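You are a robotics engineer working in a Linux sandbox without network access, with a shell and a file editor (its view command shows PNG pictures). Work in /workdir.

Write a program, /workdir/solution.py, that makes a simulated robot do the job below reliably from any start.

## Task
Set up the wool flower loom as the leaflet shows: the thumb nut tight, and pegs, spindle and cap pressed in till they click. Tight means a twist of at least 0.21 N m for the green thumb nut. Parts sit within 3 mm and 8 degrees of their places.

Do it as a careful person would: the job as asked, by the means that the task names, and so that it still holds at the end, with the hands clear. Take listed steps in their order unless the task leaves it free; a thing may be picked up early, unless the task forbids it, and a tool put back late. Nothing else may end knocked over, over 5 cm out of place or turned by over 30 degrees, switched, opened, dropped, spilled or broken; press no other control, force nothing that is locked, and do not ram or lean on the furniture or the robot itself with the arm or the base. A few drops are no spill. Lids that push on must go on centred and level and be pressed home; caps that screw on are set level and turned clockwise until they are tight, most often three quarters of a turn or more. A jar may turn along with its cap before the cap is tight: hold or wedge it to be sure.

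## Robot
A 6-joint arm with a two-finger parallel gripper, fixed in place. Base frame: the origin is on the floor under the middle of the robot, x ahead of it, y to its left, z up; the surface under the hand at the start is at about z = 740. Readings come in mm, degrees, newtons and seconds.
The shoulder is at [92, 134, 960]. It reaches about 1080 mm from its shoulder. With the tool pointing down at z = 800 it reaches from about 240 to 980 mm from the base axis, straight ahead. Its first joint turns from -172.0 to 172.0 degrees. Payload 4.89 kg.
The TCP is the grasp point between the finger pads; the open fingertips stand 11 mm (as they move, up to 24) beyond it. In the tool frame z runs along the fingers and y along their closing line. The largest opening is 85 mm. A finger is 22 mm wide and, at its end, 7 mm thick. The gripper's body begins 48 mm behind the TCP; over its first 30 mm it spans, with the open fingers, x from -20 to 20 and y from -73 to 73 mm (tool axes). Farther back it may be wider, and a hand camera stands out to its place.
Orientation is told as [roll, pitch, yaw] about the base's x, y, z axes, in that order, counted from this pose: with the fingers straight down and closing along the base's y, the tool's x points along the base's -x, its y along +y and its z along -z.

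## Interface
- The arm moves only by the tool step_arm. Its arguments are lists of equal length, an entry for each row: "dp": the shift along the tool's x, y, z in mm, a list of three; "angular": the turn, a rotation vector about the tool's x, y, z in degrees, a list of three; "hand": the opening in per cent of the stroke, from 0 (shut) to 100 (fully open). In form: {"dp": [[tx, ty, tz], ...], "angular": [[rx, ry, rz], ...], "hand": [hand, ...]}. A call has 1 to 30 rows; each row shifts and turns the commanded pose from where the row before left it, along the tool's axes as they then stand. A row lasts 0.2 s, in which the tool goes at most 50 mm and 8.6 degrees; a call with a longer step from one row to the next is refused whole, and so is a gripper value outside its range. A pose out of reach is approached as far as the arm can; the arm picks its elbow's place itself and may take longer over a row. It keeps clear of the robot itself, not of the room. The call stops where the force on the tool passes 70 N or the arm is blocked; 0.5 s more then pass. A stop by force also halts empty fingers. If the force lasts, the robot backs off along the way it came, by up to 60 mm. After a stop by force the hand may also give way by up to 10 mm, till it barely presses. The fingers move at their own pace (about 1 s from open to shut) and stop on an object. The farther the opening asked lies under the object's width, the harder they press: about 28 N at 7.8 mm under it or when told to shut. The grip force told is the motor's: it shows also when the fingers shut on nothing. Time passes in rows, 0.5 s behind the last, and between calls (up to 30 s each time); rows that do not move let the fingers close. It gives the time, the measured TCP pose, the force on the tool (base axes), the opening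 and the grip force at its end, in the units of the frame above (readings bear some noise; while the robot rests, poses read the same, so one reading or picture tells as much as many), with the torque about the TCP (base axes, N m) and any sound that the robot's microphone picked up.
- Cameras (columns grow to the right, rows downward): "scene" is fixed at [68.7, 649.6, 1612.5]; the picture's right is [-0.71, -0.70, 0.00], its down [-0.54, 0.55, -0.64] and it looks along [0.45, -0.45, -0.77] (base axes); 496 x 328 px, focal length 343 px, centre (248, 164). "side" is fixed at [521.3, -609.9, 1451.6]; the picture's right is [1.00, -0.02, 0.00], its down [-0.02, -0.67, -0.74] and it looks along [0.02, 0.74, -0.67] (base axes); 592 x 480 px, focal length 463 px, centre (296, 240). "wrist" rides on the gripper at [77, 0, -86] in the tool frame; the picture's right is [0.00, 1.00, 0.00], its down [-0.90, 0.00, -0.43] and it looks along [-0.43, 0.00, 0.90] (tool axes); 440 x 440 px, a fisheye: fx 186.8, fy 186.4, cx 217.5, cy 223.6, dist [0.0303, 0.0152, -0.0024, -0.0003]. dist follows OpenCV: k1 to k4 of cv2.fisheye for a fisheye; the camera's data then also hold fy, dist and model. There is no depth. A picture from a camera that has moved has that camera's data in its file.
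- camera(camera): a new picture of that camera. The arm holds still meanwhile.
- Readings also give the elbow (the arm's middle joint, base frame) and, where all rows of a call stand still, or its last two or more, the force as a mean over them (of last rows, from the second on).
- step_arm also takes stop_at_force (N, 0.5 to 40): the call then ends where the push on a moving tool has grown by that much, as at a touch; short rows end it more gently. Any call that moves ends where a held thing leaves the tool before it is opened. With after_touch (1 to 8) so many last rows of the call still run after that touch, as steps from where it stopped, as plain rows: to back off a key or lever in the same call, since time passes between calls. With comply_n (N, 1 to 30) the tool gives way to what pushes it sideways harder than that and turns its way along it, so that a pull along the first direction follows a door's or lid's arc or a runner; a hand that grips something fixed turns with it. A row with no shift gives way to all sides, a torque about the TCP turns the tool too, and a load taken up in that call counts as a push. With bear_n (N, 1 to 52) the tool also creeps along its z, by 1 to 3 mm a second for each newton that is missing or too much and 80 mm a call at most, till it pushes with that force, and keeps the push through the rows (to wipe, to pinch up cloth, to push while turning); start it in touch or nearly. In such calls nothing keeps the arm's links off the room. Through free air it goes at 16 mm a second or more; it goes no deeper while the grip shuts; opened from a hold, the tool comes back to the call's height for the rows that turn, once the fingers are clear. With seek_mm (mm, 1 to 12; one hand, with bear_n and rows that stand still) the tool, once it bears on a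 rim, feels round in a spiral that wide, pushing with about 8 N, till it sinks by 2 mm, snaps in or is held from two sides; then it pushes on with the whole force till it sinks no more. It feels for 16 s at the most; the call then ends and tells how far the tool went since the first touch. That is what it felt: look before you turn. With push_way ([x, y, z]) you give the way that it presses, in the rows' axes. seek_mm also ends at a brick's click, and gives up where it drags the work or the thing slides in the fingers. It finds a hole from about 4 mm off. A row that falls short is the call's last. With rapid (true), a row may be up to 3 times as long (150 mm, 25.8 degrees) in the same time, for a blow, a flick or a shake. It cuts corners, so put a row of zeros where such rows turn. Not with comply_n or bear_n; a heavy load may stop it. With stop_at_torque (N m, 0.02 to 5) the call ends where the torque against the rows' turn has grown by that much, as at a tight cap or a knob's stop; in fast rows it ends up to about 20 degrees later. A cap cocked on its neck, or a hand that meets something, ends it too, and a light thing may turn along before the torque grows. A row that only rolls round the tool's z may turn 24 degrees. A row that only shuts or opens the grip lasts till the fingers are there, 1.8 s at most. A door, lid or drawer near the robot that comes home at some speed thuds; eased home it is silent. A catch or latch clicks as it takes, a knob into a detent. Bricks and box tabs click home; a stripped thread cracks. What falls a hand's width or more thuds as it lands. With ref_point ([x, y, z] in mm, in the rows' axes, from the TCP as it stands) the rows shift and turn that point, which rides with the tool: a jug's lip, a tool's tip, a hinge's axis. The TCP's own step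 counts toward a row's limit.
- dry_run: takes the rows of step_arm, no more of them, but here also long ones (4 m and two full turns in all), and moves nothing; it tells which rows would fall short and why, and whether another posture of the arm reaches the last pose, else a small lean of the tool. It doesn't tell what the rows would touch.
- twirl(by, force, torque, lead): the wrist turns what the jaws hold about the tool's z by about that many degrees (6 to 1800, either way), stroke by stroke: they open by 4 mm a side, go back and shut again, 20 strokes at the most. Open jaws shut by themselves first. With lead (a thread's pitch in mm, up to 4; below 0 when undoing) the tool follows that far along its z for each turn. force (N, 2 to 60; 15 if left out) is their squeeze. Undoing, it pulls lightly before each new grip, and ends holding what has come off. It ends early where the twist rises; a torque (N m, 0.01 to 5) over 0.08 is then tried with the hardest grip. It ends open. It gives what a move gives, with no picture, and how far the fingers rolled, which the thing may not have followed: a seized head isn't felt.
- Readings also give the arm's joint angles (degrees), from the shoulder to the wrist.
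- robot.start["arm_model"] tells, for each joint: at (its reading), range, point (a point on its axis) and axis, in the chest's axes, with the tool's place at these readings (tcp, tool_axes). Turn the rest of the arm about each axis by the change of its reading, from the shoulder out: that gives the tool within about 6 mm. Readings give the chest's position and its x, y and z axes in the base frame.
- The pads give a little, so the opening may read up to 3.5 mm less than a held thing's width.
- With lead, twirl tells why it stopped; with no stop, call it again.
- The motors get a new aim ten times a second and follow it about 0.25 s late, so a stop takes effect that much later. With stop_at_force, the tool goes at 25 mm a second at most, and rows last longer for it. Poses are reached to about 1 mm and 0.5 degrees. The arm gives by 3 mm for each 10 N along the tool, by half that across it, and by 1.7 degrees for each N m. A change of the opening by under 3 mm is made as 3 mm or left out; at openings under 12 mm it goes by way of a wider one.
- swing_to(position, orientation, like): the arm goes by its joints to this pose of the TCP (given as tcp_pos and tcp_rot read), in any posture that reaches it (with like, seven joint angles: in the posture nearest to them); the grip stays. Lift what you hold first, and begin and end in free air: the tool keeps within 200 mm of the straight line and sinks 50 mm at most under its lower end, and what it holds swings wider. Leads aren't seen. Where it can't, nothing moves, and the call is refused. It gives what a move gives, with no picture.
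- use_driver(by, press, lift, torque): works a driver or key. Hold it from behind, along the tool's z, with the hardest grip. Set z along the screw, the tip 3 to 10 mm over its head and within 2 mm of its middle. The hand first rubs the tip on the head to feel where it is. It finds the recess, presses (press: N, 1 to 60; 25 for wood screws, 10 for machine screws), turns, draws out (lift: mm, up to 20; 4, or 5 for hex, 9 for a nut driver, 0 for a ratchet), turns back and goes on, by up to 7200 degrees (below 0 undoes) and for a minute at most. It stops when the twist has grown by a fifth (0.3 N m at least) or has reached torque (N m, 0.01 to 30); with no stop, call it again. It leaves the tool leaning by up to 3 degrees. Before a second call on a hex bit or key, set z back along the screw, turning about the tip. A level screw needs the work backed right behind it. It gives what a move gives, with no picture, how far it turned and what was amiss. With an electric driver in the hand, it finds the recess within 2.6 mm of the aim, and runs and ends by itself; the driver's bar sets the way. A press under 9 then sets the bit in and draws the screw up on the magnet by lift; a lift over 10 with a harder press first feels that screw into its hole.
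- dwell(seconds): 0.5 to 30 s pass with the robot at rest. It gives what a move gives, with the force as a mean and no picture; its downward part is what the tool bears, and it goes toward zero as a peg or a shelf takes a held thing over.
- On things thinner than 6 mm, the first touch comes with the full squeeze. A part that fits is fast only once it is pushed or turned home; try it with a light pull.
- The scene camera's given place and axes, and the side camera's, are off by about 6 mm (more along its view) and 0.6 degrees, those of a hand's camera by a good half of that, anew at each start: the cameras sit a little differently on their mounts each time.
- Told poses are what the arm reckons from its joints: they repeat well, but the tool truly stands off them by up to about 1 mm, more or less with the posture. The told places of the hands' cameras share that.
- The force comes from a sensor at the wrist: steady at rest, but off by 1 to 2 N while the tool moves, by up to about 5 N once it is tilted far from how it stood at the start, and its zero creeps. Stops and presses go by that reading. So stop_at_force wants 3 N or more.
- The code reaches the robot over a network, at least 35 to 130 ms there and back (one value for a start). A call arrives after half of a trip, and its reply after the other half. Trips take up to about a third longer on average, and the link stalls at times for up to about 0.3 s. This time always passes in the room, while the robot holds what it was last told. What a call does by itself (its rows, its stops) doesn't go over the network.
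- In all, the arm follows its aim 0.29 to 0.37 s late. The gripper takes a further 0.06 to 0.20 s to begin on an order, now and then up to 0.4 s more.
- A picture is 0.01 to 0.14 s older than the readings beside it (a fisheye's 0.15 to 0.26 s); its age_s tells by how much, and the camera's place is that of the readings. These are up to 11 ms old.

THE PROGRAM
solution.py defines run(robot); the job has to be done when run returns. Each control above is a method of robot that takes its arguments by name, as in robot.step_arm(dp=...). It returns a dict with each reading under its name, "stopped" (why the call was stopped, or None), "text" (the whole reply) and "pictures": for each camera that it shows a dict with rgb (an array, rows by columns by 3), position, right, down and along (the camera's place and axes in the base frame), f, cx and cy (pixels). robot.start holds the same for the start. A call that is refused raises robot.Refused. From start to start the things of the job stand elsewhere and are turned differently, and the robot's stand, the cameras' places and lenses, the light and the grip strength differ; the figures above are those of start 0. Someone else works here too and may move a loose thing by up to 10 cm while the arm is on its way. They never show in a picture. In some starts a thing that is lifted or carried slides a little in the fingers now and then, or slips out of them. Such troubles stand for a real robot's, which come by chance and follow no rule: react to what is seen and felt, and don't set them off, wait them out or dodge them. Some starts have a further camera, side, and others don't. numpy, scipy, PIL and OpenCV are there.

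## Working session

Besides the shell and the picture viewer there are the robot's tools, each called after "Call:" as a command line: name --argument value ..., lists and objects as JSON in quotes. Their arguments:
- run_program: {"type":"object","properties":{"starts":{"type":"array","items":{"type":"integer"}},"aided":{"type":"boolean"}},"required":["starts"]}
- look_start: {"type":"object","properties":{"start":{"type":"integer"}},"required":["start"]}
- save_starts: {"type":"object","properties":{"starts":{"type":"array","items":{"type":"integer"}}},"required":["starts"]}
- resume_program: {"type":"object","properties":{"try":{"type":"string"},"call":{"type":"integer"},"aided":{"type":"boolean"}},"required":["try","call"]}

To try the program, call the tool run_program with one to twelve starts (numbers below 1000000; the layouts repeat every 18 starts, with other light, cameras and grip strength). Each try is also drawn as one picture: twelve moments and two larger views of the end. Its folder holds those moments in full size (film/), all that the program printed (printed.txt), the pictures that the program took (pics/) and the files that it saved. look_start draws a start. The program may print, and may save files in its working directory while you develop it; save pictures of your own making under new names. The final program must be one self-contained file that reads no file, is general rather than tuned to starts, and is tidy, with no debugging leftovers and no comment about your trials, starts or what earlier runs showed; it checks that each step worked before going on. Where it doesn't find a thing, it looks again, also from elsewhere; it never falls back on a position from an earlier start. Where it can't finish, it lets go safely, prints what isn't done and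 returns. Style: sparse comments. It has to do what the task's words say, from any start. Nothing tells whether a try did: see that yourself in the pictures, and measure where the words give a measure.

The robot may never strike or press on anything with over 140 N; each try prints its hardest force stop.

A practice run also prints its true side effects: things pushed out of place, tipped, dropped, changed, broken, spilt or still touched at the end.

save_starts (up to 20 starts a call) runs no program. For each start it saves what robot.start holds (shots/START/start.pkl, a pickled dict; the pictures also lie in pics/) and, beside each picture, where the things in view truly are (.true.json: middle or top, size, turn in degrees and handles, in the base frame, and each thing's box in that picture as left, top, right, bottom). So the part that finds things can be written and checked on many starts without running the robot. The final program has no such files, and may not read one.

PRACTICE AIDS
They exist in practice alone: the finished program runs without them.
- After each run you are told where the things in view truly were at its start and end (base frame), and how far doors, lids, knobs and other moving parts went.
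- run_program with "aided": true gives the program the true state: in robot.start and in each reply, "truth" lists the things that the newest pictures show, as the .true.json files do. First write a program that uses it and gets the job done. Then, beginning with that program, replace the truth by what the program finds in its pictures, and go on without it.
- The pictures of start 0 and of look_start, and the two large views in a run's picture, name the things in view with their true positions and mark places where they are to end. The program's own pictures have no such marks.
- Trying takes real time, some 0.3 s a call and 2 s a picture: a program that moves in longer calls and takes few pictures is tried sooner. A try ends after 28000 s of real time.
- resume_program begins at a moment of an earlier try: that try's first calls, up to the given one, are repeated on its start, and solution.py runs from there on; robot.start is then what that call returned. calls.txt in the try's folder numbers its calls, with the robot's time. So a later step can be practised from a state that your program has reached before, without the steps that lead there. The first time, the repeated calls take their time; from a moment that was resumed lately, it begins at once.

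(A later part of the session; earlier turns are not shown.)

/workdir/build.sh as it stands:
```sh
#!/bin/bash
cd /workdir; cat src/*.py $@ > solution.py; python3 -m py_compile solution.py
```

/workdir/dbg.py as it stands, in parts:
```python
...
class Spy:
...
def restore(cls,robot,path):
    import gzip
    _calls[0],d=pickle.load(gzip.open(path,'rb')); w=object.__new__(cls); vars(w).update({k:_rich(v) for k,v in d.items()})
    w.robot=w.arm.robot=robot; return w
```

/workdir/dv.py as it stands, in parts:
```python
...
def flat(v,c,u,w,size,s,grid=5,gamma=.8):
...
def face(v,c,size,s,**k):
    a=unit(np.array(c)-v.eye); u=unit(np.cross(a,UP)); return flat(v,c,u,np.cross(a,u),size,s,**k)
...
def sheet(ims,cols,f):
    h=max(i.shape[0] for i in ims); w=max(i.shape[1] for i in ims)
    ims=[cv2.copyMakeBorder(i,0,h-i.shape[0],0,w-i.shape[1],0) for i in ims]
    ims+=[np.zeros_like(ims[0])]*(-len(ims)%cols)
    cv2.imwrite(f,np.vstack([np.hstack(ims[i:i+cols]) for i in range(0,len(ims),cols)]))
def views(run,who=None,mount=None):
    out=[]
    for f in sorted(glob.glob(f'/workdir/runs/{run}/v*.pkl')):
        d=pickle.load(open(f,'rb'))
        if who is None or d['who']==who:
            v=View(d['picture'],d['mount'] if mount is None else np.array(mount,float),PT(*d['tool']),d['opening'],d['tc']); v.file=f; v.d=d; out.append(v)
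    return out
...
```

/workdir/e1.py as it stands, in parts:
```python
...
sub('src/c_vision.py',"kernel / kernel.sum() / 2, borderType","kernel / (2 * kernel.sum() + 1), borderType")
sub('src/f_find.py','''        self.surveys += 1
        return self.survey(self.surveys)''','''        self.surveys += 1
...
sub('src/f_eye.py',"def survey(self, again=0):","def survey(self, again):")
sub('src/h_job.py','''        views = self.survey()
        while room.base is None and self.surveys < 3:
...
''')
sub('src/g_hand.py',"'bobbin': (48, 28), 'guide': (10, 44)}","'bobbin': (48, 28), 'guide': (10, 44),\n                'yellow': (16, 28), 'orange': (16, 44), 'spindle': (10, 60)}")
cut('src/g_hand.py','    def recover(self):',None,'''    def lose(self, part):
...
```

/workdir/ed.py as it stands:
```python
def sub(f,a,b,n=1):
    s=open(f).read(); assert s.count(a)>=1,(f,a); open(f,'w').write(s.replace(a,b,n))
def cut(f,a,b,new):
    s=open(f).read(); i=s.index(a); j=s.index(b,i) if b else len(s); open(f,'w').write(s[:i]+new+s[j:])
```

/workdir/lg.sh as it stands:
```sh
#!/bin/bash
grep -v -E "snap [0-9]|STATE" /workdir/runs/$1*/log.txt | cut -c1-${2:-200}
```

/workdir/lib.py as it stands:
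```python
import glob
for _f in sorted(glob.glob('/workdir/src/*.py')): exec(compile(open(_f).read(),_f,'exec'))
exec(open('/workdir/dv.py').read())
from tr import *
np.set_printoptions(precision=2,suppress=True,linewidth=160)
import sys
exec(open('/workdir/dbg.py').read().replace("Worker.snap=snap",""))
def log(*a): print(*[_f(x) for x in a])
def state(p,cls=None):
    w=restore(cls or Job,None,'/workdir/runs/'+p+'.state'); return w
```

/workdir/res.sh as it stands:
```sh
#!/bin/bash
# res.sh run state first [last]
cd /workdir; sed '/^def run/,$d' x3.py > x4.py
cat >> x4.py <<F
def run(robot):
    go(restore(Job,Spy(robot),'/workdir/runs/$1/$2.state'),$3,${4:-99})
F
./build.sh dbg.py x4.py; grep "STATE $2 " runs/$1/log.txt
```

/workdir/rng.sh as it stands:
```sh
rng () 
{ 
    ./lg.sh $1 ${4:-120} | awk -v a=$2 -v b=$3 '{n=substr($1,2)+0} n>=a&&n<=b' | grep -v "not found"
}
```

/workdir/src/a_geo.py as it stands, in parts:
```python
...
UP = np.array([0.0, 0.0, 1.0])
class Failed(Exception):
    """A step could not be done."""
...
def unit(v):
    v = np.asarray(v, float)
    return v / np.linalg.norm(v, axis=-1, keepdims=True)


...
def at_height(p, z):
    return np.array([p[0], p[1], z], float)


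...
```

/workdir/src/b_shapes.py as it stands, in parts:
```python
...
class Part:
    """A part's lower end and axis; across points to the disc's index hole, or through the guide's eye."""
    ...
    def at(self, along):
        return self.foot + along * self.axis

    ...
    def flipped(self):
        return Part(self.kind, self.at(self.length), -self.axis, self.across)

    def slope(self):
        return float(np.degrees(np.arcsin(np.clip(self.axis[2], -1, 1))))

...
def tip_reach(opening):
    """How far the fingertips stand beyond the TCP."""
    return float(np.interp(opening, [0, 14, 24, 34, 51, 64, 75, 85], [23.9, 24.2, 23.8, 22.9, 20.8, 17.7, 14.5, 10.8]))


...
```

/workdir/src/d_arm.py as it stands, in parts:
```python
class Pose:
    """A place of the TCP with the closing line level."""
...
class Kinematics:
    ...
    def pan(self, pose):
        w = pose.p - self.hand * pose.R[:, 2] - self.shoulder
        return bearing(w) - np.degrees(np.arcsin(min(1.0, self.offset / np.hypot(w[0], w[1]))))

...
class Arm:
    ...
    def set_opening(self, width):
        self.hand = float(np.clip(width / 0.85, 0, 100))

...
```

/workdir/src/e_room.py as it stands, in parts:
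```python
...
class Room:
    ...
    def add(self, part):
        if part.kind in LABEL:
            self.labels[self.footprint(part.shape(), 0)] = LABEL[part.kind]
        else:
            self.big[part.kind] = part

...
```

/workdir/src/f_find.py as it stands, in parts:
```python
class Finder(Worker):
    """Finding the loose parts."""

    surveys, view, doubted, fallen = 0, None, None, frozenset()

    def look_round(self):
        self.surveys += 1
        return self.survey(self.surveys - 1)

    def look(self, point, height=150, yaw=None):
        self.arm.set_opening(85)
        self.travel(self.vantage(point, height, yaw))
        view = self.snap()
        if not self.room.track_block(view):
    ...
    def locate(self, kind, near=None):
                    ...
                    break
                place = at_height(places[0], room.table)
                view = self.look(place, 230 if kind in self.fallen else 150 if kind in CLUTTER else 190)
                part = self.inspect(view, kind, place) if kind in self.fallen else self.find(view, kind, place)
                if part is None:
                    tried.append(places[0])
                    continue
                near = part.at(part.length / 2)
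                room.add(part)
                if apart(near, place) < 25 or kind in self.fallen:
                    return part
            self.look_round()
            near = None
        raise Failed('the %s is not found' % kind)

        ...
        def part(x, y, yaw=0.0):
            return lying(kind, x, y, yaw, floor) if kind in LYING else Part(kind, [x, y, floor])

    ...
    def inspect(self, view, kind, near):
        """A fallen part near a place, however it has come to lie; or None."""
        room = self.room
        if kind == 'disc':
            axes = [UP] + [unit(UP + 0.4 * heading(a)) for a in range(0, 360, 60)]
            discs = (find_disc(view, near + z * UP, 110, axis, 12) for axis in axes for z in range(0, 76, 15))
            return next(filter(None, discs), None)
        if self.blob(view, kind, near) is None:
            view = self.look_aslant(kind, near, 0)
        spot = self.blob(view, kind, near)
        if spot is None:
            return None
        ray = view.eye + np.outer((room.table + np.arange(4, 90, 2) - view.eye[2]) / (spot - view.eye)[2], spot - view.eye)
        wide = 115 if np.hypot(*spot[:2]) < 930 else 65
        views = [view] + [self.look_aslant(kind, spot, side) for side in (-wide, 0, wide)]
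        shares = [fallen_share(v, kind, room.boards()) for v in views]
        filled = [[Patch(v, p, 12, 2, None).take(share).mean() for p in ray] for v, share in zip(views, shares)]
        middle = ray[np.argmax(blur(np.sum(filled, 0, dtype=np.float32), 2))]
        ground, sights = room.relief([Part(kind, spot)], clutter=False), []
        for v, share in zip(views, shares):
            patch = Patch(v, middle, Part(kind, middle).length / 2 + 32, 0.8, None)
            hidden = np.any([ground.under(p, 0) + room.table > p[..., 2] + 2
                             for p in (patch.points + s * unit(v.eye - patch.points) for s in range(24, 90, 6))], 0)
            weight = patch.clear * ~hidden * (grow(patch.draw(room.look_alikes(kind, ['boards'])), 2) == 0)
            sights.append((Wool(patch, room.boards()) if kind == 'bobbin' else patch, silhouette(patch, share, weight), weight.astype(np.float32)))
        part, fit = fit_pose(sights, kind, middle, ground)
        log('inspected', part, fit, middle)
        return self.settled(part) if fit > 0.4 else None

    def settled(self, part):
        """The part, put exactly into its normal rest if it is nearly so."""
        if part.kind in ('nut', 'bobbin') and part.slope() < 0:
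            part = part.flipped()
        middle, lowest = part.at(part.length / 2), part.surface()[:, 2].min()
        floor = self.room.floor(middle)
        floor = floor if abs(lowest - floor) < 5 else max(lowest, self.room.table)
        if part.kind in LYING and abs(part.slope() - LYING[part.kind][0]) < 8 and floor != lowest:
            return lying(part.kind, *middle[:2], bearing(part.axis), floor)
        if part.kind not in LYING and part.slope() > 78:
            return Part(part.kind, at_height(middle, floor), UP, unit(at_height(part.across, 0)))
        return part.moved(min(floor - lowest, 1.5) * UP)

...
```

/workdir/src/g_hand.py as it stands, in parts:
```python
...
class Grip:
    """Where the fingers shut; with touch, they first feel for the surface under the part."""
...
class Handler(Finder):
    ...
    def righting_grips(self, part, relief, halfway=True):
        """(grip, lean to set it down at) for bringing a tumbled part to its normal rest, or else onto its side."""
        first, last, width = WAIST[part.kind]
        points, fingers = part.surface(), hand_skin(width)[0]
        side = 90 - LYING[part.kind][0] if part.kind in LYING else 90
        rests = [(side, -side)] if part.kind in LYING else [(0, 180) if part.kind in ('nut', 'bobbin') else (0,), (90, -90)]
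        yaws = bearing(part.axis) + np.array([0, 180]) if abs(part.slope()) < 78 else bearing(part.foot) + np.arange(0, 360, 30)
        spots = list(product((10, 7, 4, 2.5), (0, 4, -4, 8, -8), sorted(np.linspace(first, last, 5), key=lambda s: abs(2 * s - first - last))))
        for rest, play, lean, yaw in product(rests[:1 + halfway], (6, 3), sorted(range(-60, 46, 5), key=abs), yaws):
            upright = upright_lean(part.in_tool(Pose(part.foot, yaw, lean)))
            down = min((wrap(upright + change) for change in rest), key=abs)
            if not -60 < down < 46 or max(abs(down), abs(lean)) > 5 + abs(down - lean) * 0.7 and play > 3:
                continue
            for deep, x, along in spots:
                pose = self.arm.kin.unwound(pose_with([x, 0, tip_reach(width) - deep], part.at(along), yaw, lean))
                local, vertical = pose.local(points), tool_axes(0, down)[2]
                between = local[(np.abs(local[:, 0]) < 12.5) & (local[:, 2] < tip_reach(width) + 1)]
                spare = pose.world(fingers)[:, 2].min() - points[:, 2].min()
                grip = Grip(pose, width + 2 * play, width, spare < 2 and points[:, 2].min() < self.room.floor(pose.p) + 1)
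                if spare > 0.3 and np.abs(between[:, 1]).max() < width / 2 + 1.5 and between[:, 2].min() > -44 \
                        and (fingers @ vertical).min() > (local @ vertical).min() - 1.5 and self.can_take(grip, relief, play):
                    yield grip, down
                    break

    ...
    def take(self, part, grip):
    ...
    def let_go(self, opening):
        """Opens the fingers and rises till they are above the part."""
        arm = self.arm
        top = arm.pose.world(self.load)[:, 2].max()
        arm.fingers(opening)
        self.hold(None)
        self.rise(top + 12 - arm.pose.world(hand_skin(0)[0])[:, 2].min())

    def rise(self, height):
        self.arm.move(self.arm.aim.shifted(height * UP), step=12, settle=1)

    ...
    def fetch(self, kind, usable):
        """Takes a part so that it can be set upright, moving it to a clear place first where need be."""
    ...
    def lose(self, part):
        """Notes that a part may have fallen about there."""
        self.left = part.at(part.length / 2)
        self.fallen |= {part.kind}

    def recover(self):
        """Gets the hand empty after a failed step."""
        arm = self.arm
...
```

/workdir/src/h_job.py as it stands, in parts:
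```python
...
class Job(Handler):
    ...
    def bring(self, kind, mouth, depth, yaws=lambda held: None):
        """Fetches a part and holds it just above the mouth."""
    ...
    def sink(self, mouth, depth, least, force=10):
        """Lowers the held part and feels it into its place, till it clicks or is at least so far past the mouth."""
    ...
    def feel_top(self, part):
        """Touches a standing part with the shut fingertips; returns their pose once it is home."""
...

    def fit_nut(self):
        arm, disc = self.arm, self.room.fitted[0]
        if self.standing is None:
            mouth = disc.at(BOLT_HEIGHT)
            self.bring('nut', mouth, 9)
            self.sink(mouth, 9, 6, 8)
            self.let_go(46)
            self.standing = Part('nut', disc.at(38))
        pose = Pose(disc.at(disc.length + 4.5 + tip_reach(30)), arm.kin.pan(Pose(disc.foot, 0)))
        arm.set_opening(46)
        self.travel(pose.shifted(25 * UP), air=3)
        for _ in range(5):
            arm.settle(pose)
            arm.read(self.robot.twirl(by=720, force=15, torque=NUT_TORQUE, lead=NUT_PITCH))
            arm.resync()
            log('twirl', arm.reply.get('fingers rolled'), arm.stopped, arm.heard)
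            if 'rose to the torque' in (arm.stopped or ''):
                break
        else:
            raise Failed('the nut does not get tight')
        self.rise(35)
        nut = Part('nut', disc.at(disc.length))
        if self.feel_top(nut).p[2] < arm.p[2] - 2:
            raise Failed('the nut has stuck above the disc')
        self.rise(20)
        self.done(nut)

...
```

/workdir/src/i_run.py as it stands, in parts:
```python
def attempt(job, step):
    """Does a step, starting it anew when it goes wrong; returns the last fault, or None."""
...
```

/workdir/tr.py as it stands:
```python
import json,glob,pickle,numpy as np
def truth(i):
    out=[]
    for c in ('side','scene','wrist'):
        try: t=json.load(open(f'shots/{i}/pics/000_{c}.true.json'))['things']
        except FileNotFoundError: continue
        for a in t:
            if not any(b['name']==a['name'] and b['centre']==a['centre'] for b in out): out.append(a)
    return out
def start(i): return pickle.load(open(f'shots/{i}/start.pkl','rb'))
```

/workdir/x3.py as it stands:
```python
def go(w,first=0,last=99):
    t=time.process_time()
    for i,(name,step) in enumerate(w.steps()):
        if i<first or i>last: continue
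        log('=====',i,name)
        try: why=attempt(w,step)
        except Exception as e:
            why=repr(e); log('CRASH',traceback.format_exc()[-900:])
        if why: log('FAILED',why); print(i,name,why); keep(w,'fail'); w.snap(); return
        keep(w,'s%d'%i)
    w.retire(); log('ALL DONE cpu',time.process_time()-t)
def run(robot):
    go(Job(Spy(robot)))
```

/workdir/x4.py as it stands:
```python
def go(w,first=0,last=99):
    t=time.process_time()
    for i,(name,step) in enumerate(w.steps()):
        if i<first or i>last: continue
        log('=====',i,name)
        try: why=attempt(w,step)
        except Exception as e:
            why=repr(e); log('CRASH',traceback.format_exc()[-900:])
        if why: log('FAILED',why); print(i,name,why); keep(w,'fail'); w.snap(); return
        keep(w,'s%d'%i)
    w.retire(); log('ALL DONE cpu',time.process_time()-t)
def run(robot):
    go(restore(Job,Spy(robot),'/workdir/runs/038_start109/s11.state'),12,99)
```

```bash
cd /workdir; . ./rng.sh; rng 041_start126 104 134 150 | grep -v poses; for r in 041_start126 041_start125; do grep twirl runs/$r/replies.txt | head -5 | sed -E 's/.*tcp_pos: (\[[^]]*\]).*wrist_torque: (\[[^]]*\]).*chest axes: \[\[[^|]*\|/\1 \2/' | cut -c1-260; done; grep -o "heard: [a-z ]*" runs/041_start126/replies.txt | sort | uniq -c; grep -n "heard" runs/041_start126/replies.txt | cut -c1-40
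```

```text
[104] FAULT the arm was stopped on its way: stopped in row 10: the held thing left the tool; the commanded pose is now the measured one 
[115] inspected ('nut', [637.47, 399.45, 740.8], [0.014, -0.048, 0.999], 98.0) 0.82 [637.98, 400.45, 744.4]
[115] fetch ('nut', [637.58, 399.07, 740.4], [0.0, 0.0, 1.0], 98.0) True None (32.04, 0.0, 46, 30)
[117] still nut [0.5, 0.0] 0.51
[121] gripped nut 30 30.4 35.0 [0.02, -0.07, -0.26]
[126] push 5 [-0.44, 0.11, 14.8] 
[127] push 8 [-0.54, 0.11, 16.0] 
[133] twirl 720.0 None 
[605.8, 255.1, 820.0] [-0.14, -0.03, 0.02] fingers rolled: 720.0 | strokes: 6
[605.9, 255.0, 820.4] [0.03, -0.01, 0.01] fingers rolled: 720.0 | strokes: 6
[605.6, 254.4, 820.0] [-0.07, 0.02, 0.01] fingers rolled: 720.0 | strokes: 6
[605.1, 254.5, 819.9] [-0.12, 0.06, 0.03] fingers rolled: 720.0 | strokes: 6
[604.5, 254.4, 820.2] [-0.09, 0.04, 0.01] fingers rolled: 720.0 | strokes: 6
[704.7, 354.3, 817.1] [-0.05, 0.04, -0.01] fingers rolled: 720.0 | strokes: 6
[705.1, 354.4, 817.3] [-0.04, 0.08, 0.0] fingers rolled: 720.0 | strokes: 6
[705.2, 354.5, 816.6] [0.0, 0.01, -0.01] fingers rolled: 720.0 | strokes: 6
[705.0, 354.4, 819.5] [0.0, 0.04, 0.0] fingers rolled: 19.0 | strokes: 2 | stopped: the twist at the wrist rose to the torque asked for
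```

```bash
cd /workdir; sed -n 1,75p src/b_shapes.py; cat > t9.py <<'E'
from lib import *
ims=[]
for run,calls in (('041_start126',(53,55,98)),('041_start126',range(105,135))):
  for v in views(run):
    if v.d['call'] in calls: print(v.d['call'],v.d['who'],v.eye)
E
python3 t9.py
```

```text
# Shapes are lists of convex pieces, each an array of points. Lengths are in mm.

def peg_profile(length):
    return [(0, 2.5), (1, 3.5), (11, 3.5), (11, 6), (length - 9, 6), (length - 6, 8), (length - 3, 8), (length, 5)]


# Round parts: (distance from the lower end, radius).
PROFILE = {
    'yellow': peg_profile(41),
    'orange': peg_profile(57),
    'spindle': [(0, 3), (1, 4), (11.5, 4), (11.5, 13), (17.5, 13), (17.5, 5), (86, 5), (88, 3.5)],
    'nut': [(0, 14.6), (14.5, 14.6), (16, 13.3)],
    'cap': [(0, 13), (10, 13), (14, 12), (17, 9.3), (19, 5.7), (20, 1.5)],
    'bobbin': [(0, 24), (5, 24), (5, 22), (55, 22), (55, 24), (60, 24)],
    'disc': [(0, 68), (14, 68), (14, 17), (30, 17)],
}
PEGS = ('yellow', 'orange')
# A lying part: the slope of its axis in degrees, and the height of the axis at the lower end.
LYING = {'yellow': (4.76, 5.07), 'orange': (2.86, 5.44), 'spindle': (-6.66, 14.94)}
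BASE_SIZE = (160, 290, 22)
BLOCK_SIZE = (126, 170, 20)
# Places on the boards; y runs along the long side.
BOLT, GUIDE_HOLE, SPINDLE_HOLE = (0, 55), (-45, -55), (25, -105)
BOLT_HEIGHT = 46
INDEX_RADIUS, INDEX_ANGLE = 30, -67.5
BLOCK_HOLES = [(x, y) for x in (-42, 0) for y in (-63, -21, 21, 63)] + [(42, 42)]
DISC_THICK, GUIDE_LENGTH, GUIDE_IN_BLOCK = 14, 69, 8
# The disc's peg holes: colour, radius and angle from the index hole.
RINGS = [('orange', 58, a - 22.5) if a % 90 == 0 else ('yellow', 47, a - 22.5) for a in range(0, 360, 45)]
LEAFLET_WIDTH, LEAFLET_DEPTH, LEAFLET_HEIGHT = 420, 195, 265


def circle(middle, axis, radius, count=24):
    u = unit(np.cross(axis, UP if abs(axis[2]) < 0.9 else [1, 0, 0]))
    t = np.linspace(0, 2 * np.pi, count, endpoint=False)[:, None]
    return middle + radius * (np.cos(t) * u + np.sin(t) * np.cross(axis, u))


def turned(kind, foot, axis=UP):
    rim = circle(np.zeros(3), axis, 1.0, 32)
    rims = [(s, foot + s * axis + r * rim) for s, r in PROFILE[kind]]
    return [np.vstack([a, b]) for (s, a), (t, b) in zip(rims, rims[1:]) if t > s]


def box(x, y, z):
    return np.array([[i, j, k] for i in x for j in y for k in z], float)


def on_board(pose, xy, z=0.0):
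    """A point given in the frame pose = (x, y, z, yaw)."""
    return np.asarray(pose[:3], float) + turn(UP, pose[3]) @ [xy[0], xy[1], z]


def spot_of_holes(base):
    return on_board(base, np.mean([GUIDE_HOLE, SPINDLE_HOLE], 0))


def board(pose, size):
    """A board whose top has its middle at pose."""
    corners = box((-size[0] / 2, size[0] / 2), (-size[1] / 2, size[1] / 2), (-size[2], 0))
    return [corners @ turn(UP, pose[3]).T + pose[:3]]


def guide_shape(foot, axis, across):
    """The yarn guide; across is the direction through its eye."""
    frame = np.array([across, np.cross(axis, across), axis])
    t = np.radians(np.arange(0, 361, 30))
    eye = [[[x, r * np.cos(a), 56 + r * np.sin(a)] for x in (-5, 5) for r in (6.5, 13.2) for a in pair]
           for pair in zip(t, t[1:])]
    return [np.array(p) @ frame + foot for p in [box((-5, 5), (-5, 5), (0, 46))] + eye]


class Part:
    """A part's lower end and axis; across points to the disc's index hole, or through the guide's eye."""

53 look [654.62 494.19 894.12]
55 descend [595.6  450.64 879.23]
98 descend [601.1  454.63 878.33]
109 look [625.05 341.32 973.83]
111 look [623.34 485.65 894.23]
113 look [557.87 344.02 893.93]
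115 look [714.29 343.77 893.92]
117 descend [574.39 358.05 878.92]
```

```bash
cd /workdir; cat > t9.py <<'E'
from lib import *
vs={v.d['call']:v for v in views('041_start126')}
print([(c,v.d['who']) for c,v in vs.items() if 60<c<125])
def f(c,p): return face(vs[c],np.array(p,float),50,5,grid=0)
a=[f(53,[655.5,496,752]),f(55,[655.5,496,750]),f(98,[659.7,500.6,750]),f(117,[637.6,399,750]),f(113,[637.6,399,750])]
a+=[f(c,[657,483,755]) for c in vs if 60<c<75]
sheet(a,5,'v/a.png')
E
python3 t9.py
```

```text
[(65, 'look'), (67, 'look'), (69, 'look'), (71, 'look'), (74, 'descend'), (89, 'look'), (92, 'look'), (94, 'look'), (96, 'look'), (98, 'descend'), (109, 'look'), (111, 'look'), (113, 'look'), (115, 'look'), (117, 'descend')]
```

View /workdir/v/a.png

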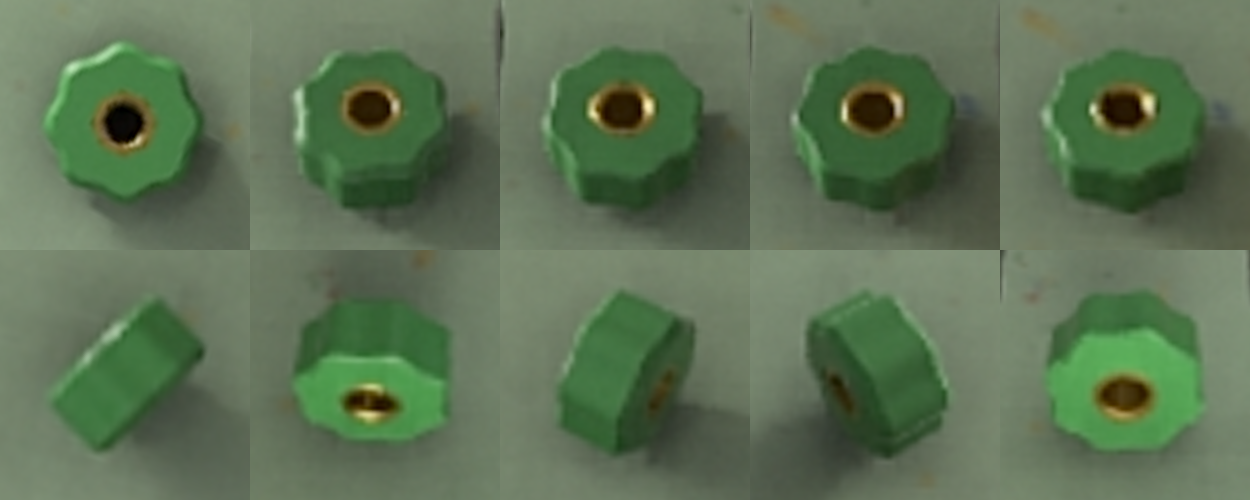

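```bash
cd /workdir; cat > t9.py <<'E'
from lib import *
vs={v.d['call']:v for v in views('039_start109')}
print([(c,v.d['who']) for c,v in vs.items() if c<550])
def f(c,p): return face(vs[c],np.array(p,float),90,3,grid=0)
a=[f(484,[619,825,785]),f(486,[619,825,780])]
a+=[f(c,[639,876,763]) for c in vs if 492<c<505]
a+=[f(c,[481,700,780]) for c in vs if 510<c<526]
sheet(a,5,'v/a.png')
E
python3 t9.py; grep -l "inspected ('bobbin'" runs/*/log.txt
```

```text
[(484, 'look'), (486, 'descend'), (496, 'look'), (498, 'look'), (500, 'look'), (502, 'look'), (504, 'descend'), (516, 'look'), (518, 'look'), (520, 'look'), (522, 'look'), (525, 'descend'), (536, 'look'), (538, 'look'), (540, 'look'), (542, 'look'), (544, 'descend')]
runs/033_start16/log.txt
runs/036_start16/log.txt
runs/039_start109/log.txt
```

View /workdir/v/a.png

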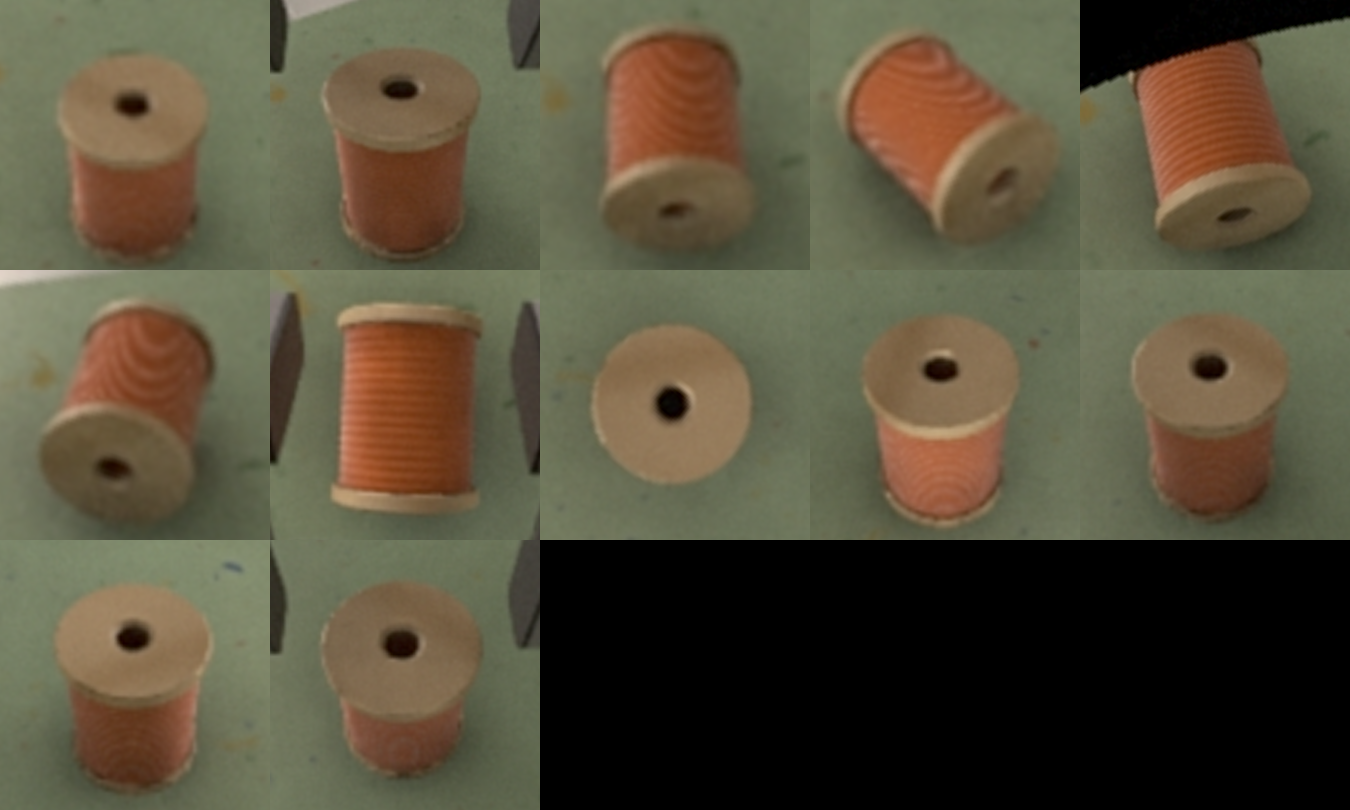

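```bash
cd /workdir; grep "inspected ('bobbin'" runs/033_start16/log.txt runs/036_start16/log.txt | cut -c1-150; cat > t9.py <<'E'
from lib import *
import re
a=[]
for run in ('033_start16','036_start16','039_start109'):
    vs=views(run)
    for l in open(f'runs/{run}/log.txt'):
        m=re.match(r"\[(\d+)\] inspected (\('bobbin'.*\)) ",l)
        if not m: continue
        k,foot,axis,_=eval(m[2]); part=Part(k,np.array(foot),unit(axis)); c=int(m[1])
        for end,n in ((part.at(60),part.axis),(part.foot,-part.axis)):
            cand=[v for v in vs if c-8<=v.d['call']<=c+4]
            v=max(cand,key=lambda v:-abs(unit(v.eye-end)@n-.8))
            if unit(v.eye-end)@n>.3:
                u=unit(np.cross(n,v.eye-end)); im=flat(v,end,u,np.cross(n,u),26,7,grid=0)
                cv2.putText(im,f'{run[:3]} {c} {unit(v.eye-end)@n:.2f}',(2,14),0,.5,(255,255,255)); a.append(im)
for run in ('039_start109','041_start125','041_start128','041_start129','041_start133'):
    vs={v.d['call']:v for v in views(run)}
    l=[l for l in open(f'runs/{run}/log.txt') if 'found bobbin' in l][0]; xy=eval(re.search(r'\[[^\]]*,.*\]',l)[0])
    l=[l for l in open(f'runs/{run}/log.txt') if 'still bobbin' in l][0]; v=vs[int(l[1:l.index(']')])]
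    end=np.array([*xy,v.d['table']+60]); u=unit(np.cross(UP,v.eye-end)); im=flat(v,end,u,np.cross(UP,u),26,7,grid=0)
    cv2.putText(im,f'top {run[-3:]} {unit(v.eye-end)[2]:.2f}',(2,14),0,.5,(255,255,255)); a.append(im)
sheet(a,7,'v/a.png')
E
python3 t9.py
```

```text
runs/033_start16/log.txt:[433] inspected ('bobbin', [499.3, 345.96, 798.99], [-0.0, 0.008, -1.0], 75.4) 0.97 [502.43, 354.59, 763.9]
runs/033_start16/log.txt:[453] inspected ('bobbin', [491.33, 266.67, 762.46], [0.999, -0.029, 0.015], -91.9) 0.95 [518.23, 265.97, 769.9]
runs/033_start16/log.txt:[462] inspected ('bobbin', [491.39, 266.64, 762.53], [0.999, -0.034, 0.012], -92.1) 0.95 [529.15, 265.32, 743.9]
runs/033_start16/log.txt:[481] inspected ('bobbin', [448.47, 379.47, 763.07], [-1.0, 0.025, -0.016], 88.2) 0.95 [435.45, 381.4, 743.9]
runs/033_start16/log.txt:[502] inspected ('bobbin', [419.43, 380.33, 739.04], [-0.0, -0.008, 1.0], -126.4) 0.96 [418.06, 379.07, 743.9]
runs/033_start16/log.txt:[525] inspected ('bobbin', [500.29, 280.19, 739.05], [0.002, -0.006, 1.0], -164.8) 0.97 [502.14, 281.05, 743.9]
runs/033_start16/log.txt:[544] inspected ('bobbin', [739.73, 119.11, 739.33], [0.378, 0.14, -0.915], -86.1) 0.25 [743.8, 121.94, 743.9]
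runs/036_start16/log.txt:[437] inspected ('bobbin', [654.32, 69.99, 819.12], [-0.016, 0.001, -1.0], -24.6) 0.76 [656.72, 70.78, 761.9]
runs/036_start16/log.txt:[460] inspected ('bobbin', [498.27, 280.62, 799.02], [-0.003, 0.004, -1.0], -176.9) 0.95 [499.08, 280.97, 771.9]
runs/036_start16/log.txt:[481] inspected ('bobbin', [621.17, 281.29, 784.88], [-0.959, -0.277, -0.054], 106.6) 0.92 [586.48, 271.03, 795.9]
runs/036_start16/log.txt:[500] inspected ('bobbin', [499.99, 340.64, 799.06], [-0.002, 0.007, -1.0], 71.7) 0.95 [500.81, 340.29, 769.9]
runs/036_start16/log.txt:[522] inspected ('bobbin', [590.42, 92.31, 782.54], [0.99, 0.139, -0.01], -82.4) 0.82 [624.8, 97.03, 785.9]
runs/036_start16/log.txt:[541] inspected ('bobbin', [501.15, 179.28, 799.2], [-0.007, 0.006, -1.0], -88.0) 0.96 [502.37, 179.66, 767.9]
```

View /workdir/v/a.png

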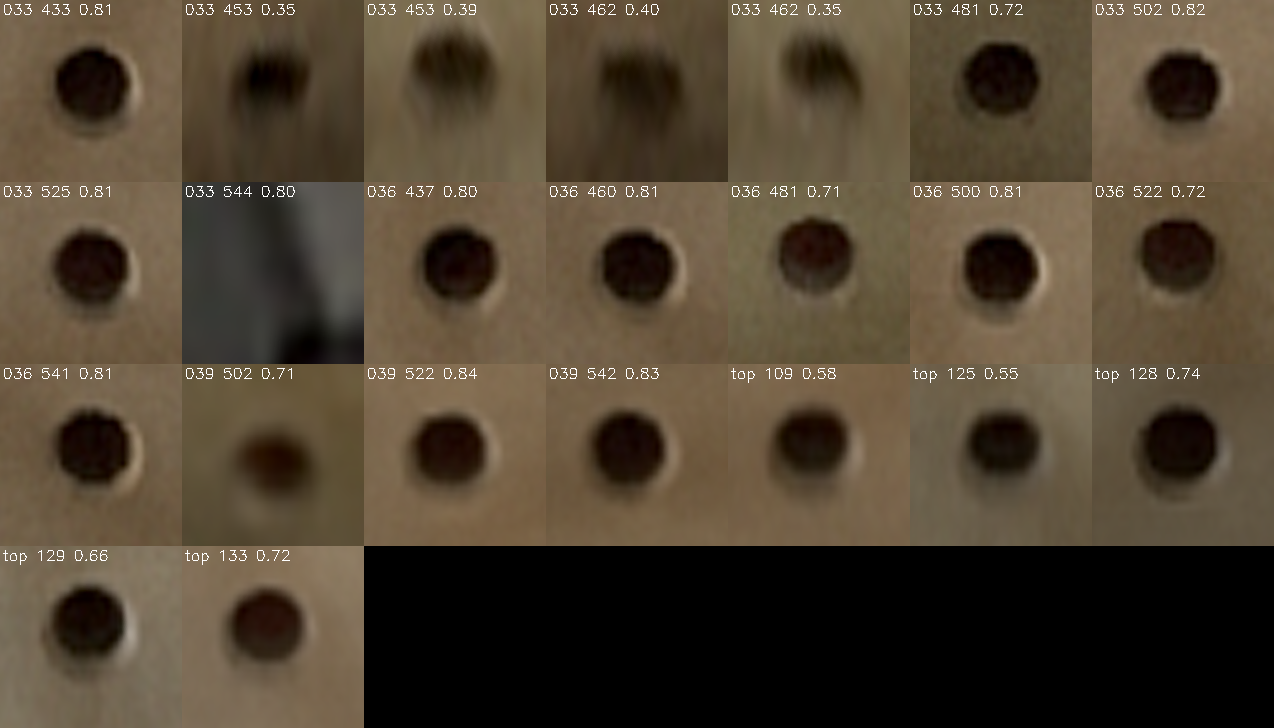

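```bash
cd /workdir; python3 - <<'E'
from ed import *
sub('src/f_find.py',"""    surveys, view, doubted, fallen = 0, None, None, frozenset()
""","""    surveys, view, doubted, fallen = 0, None, None, frozenset()
    nut_top = UP  # its two faces look alike, so this is kept track of
""")
sub('src/f_find.py',"""        log('inspected', part, fit, middle)
""","""        if kind == 'nut' and part.axis @ (self.nut_top + 0.3 * UP) < 0:
            part = part.flipped()
        log('inspected', part, fit, middle)
""")
sub('src/f_find.py',"if part.kind in ('nut', 'bobbin') and part.slope() < 0:","if part.kind == 'bobbin' and part.slope() < 0:")
sub('src/g_hand.py',"[(0, 180) if part.kind in ('nut', 'bobbin') else (0,), (90, -90)]","[(0, 180) if part.kind == 'bobbin' else (0,), (90, -90)]")
sub('src/g_hand.py',"""            room.add(part)
            return at_height(place, room.table)
""","""            room.add(part)
            self.nut_top = part.axis if kind == 'nut' else self.nut_top
            return at_height(place, room.table)
""")
sub('src/g_hand.py',"""        self.fallen |= {part.kind}

    def recover""","""        self.fallen |= {part.kind}
        self.nut_top = UP

    def recover""")
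cut('src/h_job.py',"    def fit_nut(self):","        arm.set_opening(46)\n",'''    def start_nut(self, nut, grip):
        """Sets the nut on the bolt. Upside down it finds no thread and sinks to the hub; it is then taken off again."""
        arm, mouth = self.arm, nut.at(nut.length)
        self.bring('nut', mouth, 9)
        self.sink(mouth, 9, 6, 8)
        self.let_go(grip.opening)
        sunk = self.feel_top(nut).p[2] > arm.p[2] - 3
        self.rise(20)
        if sunk:
            self.lose(nut)
            self.take(nut.flipped(), grip)
            raise Failed('the nut is upside down')
        self.standing = nut

    def fit_nut(self):
        arm, disc = self.arm, self.room.fitted[0]
        nut = Part('nut', disc.at(disc.length))
        pose = Pose(nut.at(4.5 + tip_reach(30)), arm.kin.pan(Pose(disc.foot, 0)))
        if self.standing is None:
            self.start_nut(nut, Grip(pose, 46, 30))
''')
sub('src/h_job.py',"""        nut = Part('nut', disc.at(disc.length))
        if self.feel_top(nut)""","""        if self.feel_top(nut)""")
E
sed -n '/def start_nut/,/def fit_pressed/p' src/h_job.py; sed -n '/^class Part/,$p' src/b_shapes.py | head -50; grep -h -A12 "===== 2 " runs/041_start12[5789]/log.txt | grep push; ./res.sh 041_start126 s1 2 3
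```

```text
    def start_nut(self, nut, grip):
        """Sets the nut on the bolt. Upside down it finds no thread and sinks to the hub; it is then taken off again."""
        arm, mouth = self.arm, nut.at(nut.length)
        self.bring('nut', mouth, 9)
        self.sink(mouth, 9, 6, 8)
        self.let_go(grip.opening)
        sunk = self.feel_top(nut).p[2] > arm.p[2] - 3
        self.rise(20)
        if sunk:
            self.lose(nut)
            self.take(nut.flipped(), grip)
            raise Failed('the nut is upside down')
        self.standing = nut

    def fit_nut(self):
        arm, disc = self.arm, self.room.fitted[0]
        nut = Part('nut', disc.at(disc.length))
        pose = Pose(nut.at(4.5 + tip_reach(30)), arm.kin.pan(Pose(disc.foot, 0)))
        if self.standing is None:
            self.start_nut(nut, Grip(pose, 46, 30))
        arm.set_opening(46)
        self.travel(pose.shifted(25 * UP), air=3)
        for _ in range(5):
            arm.settle(pose)
            arm.read(self.robot.twirl(by=720, force=15, torque=NUT_TORQUE, lead=NUT_PITCH))
            arm.resync()
            log('twirl', arm.reply.get('fingers rolled'), arm.stopped, arm.heard)
            if 'rose to the torque' in (arm.stopped or ''):
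                break
        else:
            raise Failed('the nut does not get tight')
        self.rise(35)
        if self.feel_top(nut).p[2] < arm.p[2] - 2:
            raise Failed('the nut has stuck above the disc')
        self.rise(20)
        self.done(nut)

    def fit_pressed(self, kind, mouth, depth):
class Part:
    """A part's lower end and axis; across points to the disc's index hole, or through the guide's eye."""

    def __init__(self, kind, foot, axis=UP, across=(1.0, 0.0, 0.0)):
        self.kind = kind
        self.foot, self.axis, self.across = (np.array(v, float) for v in (foot, axis, across))
        self.length = GUIDE_LENGTH if kind == 'guide' else PROFILE[kind][-1][0]

    def at(self, along):
        return self.foot + along * self.axis

    def shape(self):
        if self.kind == 'guide':
            return guide_shape(self.foot, self.axis, self.across)
        return turned(self.kind, self.foot, self.axis)

    def surface(self):
        """Points all over the part."""
        if self.kind == 'guide':
            return np.vstack([skin(piece, 2) for piece in self.shape()])
        along, radius = np.array(PROFILE[self.kind], float).T
        between = np.arange(0.5, self.length, 1.5)
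        rims = zip(np.append(along, between), np.append(radius, np.interp(between, along, radius)))
        return np.vstack([circle(self.at(s), self.axis, r) for s, r in rims])

    def moved(self, shift, rotation=np.eye(3), about=0.0):
        """Shifted, and turned about a point on its axis."""
        axis = rotation @ self.axis
        return Part(self.kind, self.at(about) + shift - about * axis, axis, rotation @ self.across)

    def flipped(self):
        return Part(self.kind, self.at(self.length), -self.axis, self.across)

    def slope(self):
        return float(np.degrees(np.arcsin(np.clip(self.axis[2], -1, 1))))

    def in_tool(self, pose):
        return Part(self.kind, pose.local(self.foot), self.axis @ pose.R, self.across @ pose.R)

    def in_room(self, pose):
        return Part(self.kind, pose.world(self.foot), pose.R @ self.axis, pose.R @ self.across)

    def ring(self, radius, angle):
        """A place on the disc's face."""
        return self.at(DISC_THICK) + radius * turn(self.axis, angle) @ self.across


def lying(kind, x, y, yaw, floor):
    """A part that lies on a level surface with its middle at x, y and points its head along yaw."""
    slope, height = LYING[kind]
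[64] push 5 [0.18, 0.09, 8.3] 
[65] push 8 [0.2, 0.04, 8.3] 
[66] push 5 [0.3, 0.6, 8.86] 
[67] push 8 [0.32, 0.63, 8.83] 
[63] push 5 [-0.02, 0.22, 4.3] 
[64] push 8 [-0.17, 0.61, 8.4] 
[63] push 5 [-0.24, -0.01, 4.0] 
[64] push 8 [0.49, 0.01, 8.2] 
[51] STATE s1 call 51
```

Call:
resume_program --try "041_start126" --call 51

```text
start 126: the program ran to its end; ended at 568 s after 141 calls; force stops 0; side effects: none; picture: runs/042_start126/film.png
truly, at the start (base frame, mm): white petal disc middle [456.0, 354.0, 755.0], turned 20.0 degrees; orange wool bobbin middle [471.0, 615.0, 770.0], turned 29.0 degrees; blue yarn guide middle [637.0, -110.0, 782.0], turned -90.0 degrees; green thumb nut middle [655.0, 496.0, 748.0], turned -70.0 degrees; orange loom peg middle [465.0, 19.0, 747.0], turned 75.0 degrees; orange loom peg middle [506.0, 92.0, 747.0], turned -101.0 degrees; orange loom peg middle [637.0, -232.0, 747.0], turned -141.0 degrees; orange loom peg middle [524.0, 38.0, 747.0], turned -132.0 degrees; yellow loom peg middle [712.0, 110.0, 747.0], turned 47.0 degrees; yellow loom peg middle [558.0, 38.0, 747.0], turned -130.0 degrees; yellow loom peg middle [688.0, -160.0, 747.0], turned -36.0 degrees; yellow loom peg middle [560.0, -265.0, 747.0], turned -167.0 degrees; wooden spindle middle [524.0, -204.0, 750.0], turned -121.0 degrees; red spindle cap middle [715.0, 4.0, 750.0], turned -5.0 degrees; peg block middle [595.0, -68.0, 750.0], turned -90.0 degrees
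truly, at the end (base frame, mm): white petal disc middle [605.0, 255.0, 777.0], turned -90.0 degrees; orange wool bobbin middle [471.0, 615.0, 770.0], turned 29.0 degrees; blue yarn guide middle [637.0, -110.0, 782.0], turned -90.0 degrees; green thumb nut middle [605.0, 255.0, 800.0], turned -103.0 degrees; orange loom peg middle [465.0, 19.0, 747.0], turned 75.0 degrees; orange loom peg middle [506.0, 92.0, 747.0], turned -101.0 degrees; orange loom peg middle [637.0, -232.0, 747.0], turned -141.0 degrees; orange loom peg middle [524.0, 38.0, 747.0], turned -132.0 degrees; yellow loom peg middle [712.0, 110.0, 747.0], turned 47.0 degrees; yellow loom peg middle [558.0, 38.0, 747.0], turned -130.0 degrees; yellow loom peg middle [688.0, -160.0, 747.0], turned -36.0 degrees; yellow loom peg middle [639.0, 222.0, 785.0], turned -78.0 degrees; wooden spindle middle [524.0, -204.0, 750.0], turned -121.0 degrees; red spindle cap middle [715.0, 4.0, 750.0], turned -5.0 degrees; leaflet middle [915.0, 312.0, 873.0], turned -78.0 degrees; peg block middle [595.0, -68.0, 750.0], turned -90.0 degrees
```

```bash
cd /workdir; . ./rng.sh; rng 042 50 170 120 | grep -v -E "poses|still|touch" | head -40; cat dr.sh; cat x5.py | head -50
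```

```text
[51] ===== 2 the nut
[53] found nut 0.62 [655.62, 496.15] 0.83 740.4
[53] fetch ('nut', [655.62, 496.15, 740.4], [0.0, 0.0, 1.0], 0.0) True None (37.12, 0.0, 46, 30)
[58] gripped nut 30 30.4 35.0 [-0.22, 0.05, 0.34]
[60] FAULT the arm was stopped on its way: stopped in row 4: the held thing left the tool; the commanded pose is now the
[71] inspected ('nut', [653.55, 497.62, 739.9], [0.062, -0.083, 0.995], -141.8) 0.81 [654.13, 497.37, 744.4]
[71] fetch ('nut', [654.05, 496.95, 740.4], [0.0, 0.0, 1.0], -141.8) True None (37.23, 0.0, 46, 30)
[77] gripped nut 30 29.9 34.8 [0.85, -0.05, -0.06]
[82] push 5 [0.14, 0.33, 8.5] 
[83] push 8 [0.09, 0.32, 8.5] 
[89] rests [-0.5, 0.27, 7.6]
[93] twirl 720.0 None 
[96] twirl 720.0 None 
[99] twirl 720.0 None 
[102] twirl 7.0 the twist at the wrist rose to the torque asked for 
[107] rests [-0.1, -0.13, -0.1]
[108] ===== 3 a yellow peg
[110] found yellow 0.79 [559.98, -265.16, 304.89] 0.99 740.4
[110] fetch ('yellow', [548.29, -248.4, 745.47], [0.57, -0.817, 0.083], 34.9) False None (0.0, 0.0, 28.0, 16.0)
[119] gripped yellow 16.0 11.7 34.8 [-0.29, 0.05, -0.12]
[126] found yellow 0.78 [580.11, -280.31, 275.21] 0.98 740.4
[126] fetch ('yellow', [578.25, -259.97, 745.47], [0.091, -0.992, 0.083], 5.2) True None (180.0, 35.24, 25, 12)
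[135] gripped yellow 12 12.0 34.8 [-0.01, 0.09, -0.48]
[137] FAULT the arm was stopped on its way: stopped in row 12: the held thing left the tool; the commanded pose is now t
[148] inspected ('yellow', [571.89, -157.47, 745.2], [-0.612, -0.788, 0.074], 143.2) 0.86 [555.61, -178.28, 744.4]
[148] fetch ('yellow', [571.88, -157.48, 745.47], [-0.611, -0.787, 0.083], -37.8) False None (-0.0, 0.0, 28.0, 16.0)
[157] gripped yellow 16.0 15.6 34.7 [-0.32, -0.04, -0.82]
[170] inspected ('yellow', [493.44, -223.95, 743.37], [-0.637, -0.763, 0.11], 140.4) 0.85 [478.71, -241.93, 744.4]
[170] fetch ('yellow', [493.47, -223.9, 745.47], [-0.639, -0.765, 0.083], -39.9) True None (180.0, 35.24, 25, 12)
#!/bin/bash
# dr.sh run state "todo list"
cd /workdir; cp x5.py x4.py; cat >> x4.py <<F
def run(robot):
    try: trial(restore(Job,Spy(robot),'/workdir/runs/$1/$2.state'),$3)
    except Exception: log('CRASH',traceback.format_exc()[-900:])
F
./build.sh dbg.py x4.py; grep "STATE $2 " runs/$1/log.txt

def drop(w,kind,where,tilt,height,yaw=None):
    log('===== DROP',kind,where,tilt,height)
    w.fetch(kind,lambda p,g:True)
    where=on_board(w.room.base,where)
    lean=np.clip(upright_lean(w.held)+tilt,-60,45)
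    for yaw in bearing(where)+np.array([0,60,-60,120,-120]):
      for up in (0,20,40):
        pose=w.arm.kin.unwound(pose_with(w.held.at(w.held.length/2),at_height(where,w.room.table+height+up),yaw,lean))
        if w.fits(pose,70,w.room.relief(),8,8): break
      else: continue
      break
    w.travel(pose,air=5); w.arm.fingers(w.arm.opening+22); w.recover()
def trial(w,todo):
    global ATTEMPTS; ATTEMPTS=2
    for t in todo:
        why=attempt(w,lambda:drop(w,*t))
        if why: log('FAILED',why); break
    else:
        why=attempt(w,lambda:(w.fetch(todo[-1][0],lambda p,g:True),None)[1]); log('LAST',why)
    keep(w,'end')
```

```bash
cd /workdir; cat > nf.sh <<'E'
#!/bin/bash
cd /workdir; sed '/^def run/,$d' x3.py > x4.py
cat >> x4.py <<F
def run(robot):
    w=restore(Job,Spy(robot),'/workdir/runs/$1/s1.state')
    w.nut_top=-UP; w.fallen|={'nut'}
    log('FLIP',attempt(w,lambda:w.fetch('nut',lambda p,g:True)))
    w.recover(); w.nut_top=UP
    go(w,2,2)
F
./build.sh dbg.py x4.py; grep "STATE s1 " runs/$1/log.txt
E
chmod +x nf.sh; ./nf.sh 041_start125
```

```text
[51] STATE s1 call 51
```

Call:
resume_program --try "041_start125" --call 51

```text
start 125: the program ran to its end; ended at 682 s after 189 calls; force stops 0; side effects: none; picture: runs/043_start125/film.png
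truly, at the start (base frame, mm): white petal disc middle [540.0, 477.0, 755.0], turned -145.0 degrees; orange wool bobbin middle [716.0, 742.0, 770.0], turned 11.0 degrees; blue yarn guide middle [737.0, -10.0, 782.0], turned -90.0 degrees; green thumb nut middle [691.0, 490.0, 748.0], turned 170.0 degrees; orange loom peg middle [739.0, 133.0, 747.0], turned 10.0 degrees; orange loom peg middle [708.0, -188.0, 747.0], turned 89.0 degrees; orange loom peg middle [601.0, 232.0, 747.0], turned 178.0 degrees; orange loom peg middle [575.0, -32.0, 747.0], turned -121.0 degrees; yellow loom peg middle [811.0, 23.0, 747.0], turned -88.0 degrees; yellow loom peg middle [771.0, -35.0, 747.0], turned 37.0 degrees; yellow loom peg middle [579.0, 149.0, 747.0], turned -87.0 degrees; yellow loom peg middle [804.0, 131.0, 747.0], turned -97.0 degrees; wooden spindle middle [601.0, -109.0, 750.0], turned 88.0 degrees; red spindle cap middle [827.0, -167.0, 750.0], turned -95.0 degrees; peg block middle [695.0, 32.0, 750.0], turned -90.0 degrees
truly, at the end (base frame, mm): white petal disc middle [705.0, 355.0, 777.0], turned -91.0 degrees; orange wool bobbin middle [716.0, 742.0, 770.0], turned 11.0 degrees; blue yarn guide middle [737.0, -10.0, 782.0], turned -90.0 degrees; green thumb nut middle [705.0, 355.0, 800.0], turned -113.0 degrees; orange loom peg middle [739.0, 133.0, 747.0], turned 10.0 degrees; orange loom peg middle [708.0, -188.0, 747.0], turned 89.0 degrees; orange loom peg middle [601.0, 232.0, 747.0], turned 178.0 degrees; orange loom peg middle [575.0, -32.0, 747.0], turned -121.0 degrees; yellow loom peg middle [811.0, 23.0, 747.0], turned -88.0 degrees; yellow loom peg middle [771.0, -35.0, 747.0], turned 37.0 degrees; yellow loom peg middle [579.0,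 149.0, 747.0], turned -87.0 degrees; yellow loom peg middle [804.0, 131.0, 747.0], turned -97.0 degrees; wooden spindle middle [601.0, -109.0, 750.0], turned 88.0 degrees; red spindle cap middle [827.0, -167.0, 750.0], turned -95.0 degrees; leaflet middle [959.0, 258.0, 873.0], turned -92.0 degrees; peg block middle [695.0, 32.0, 750.0], turned -90.0 degrees
```

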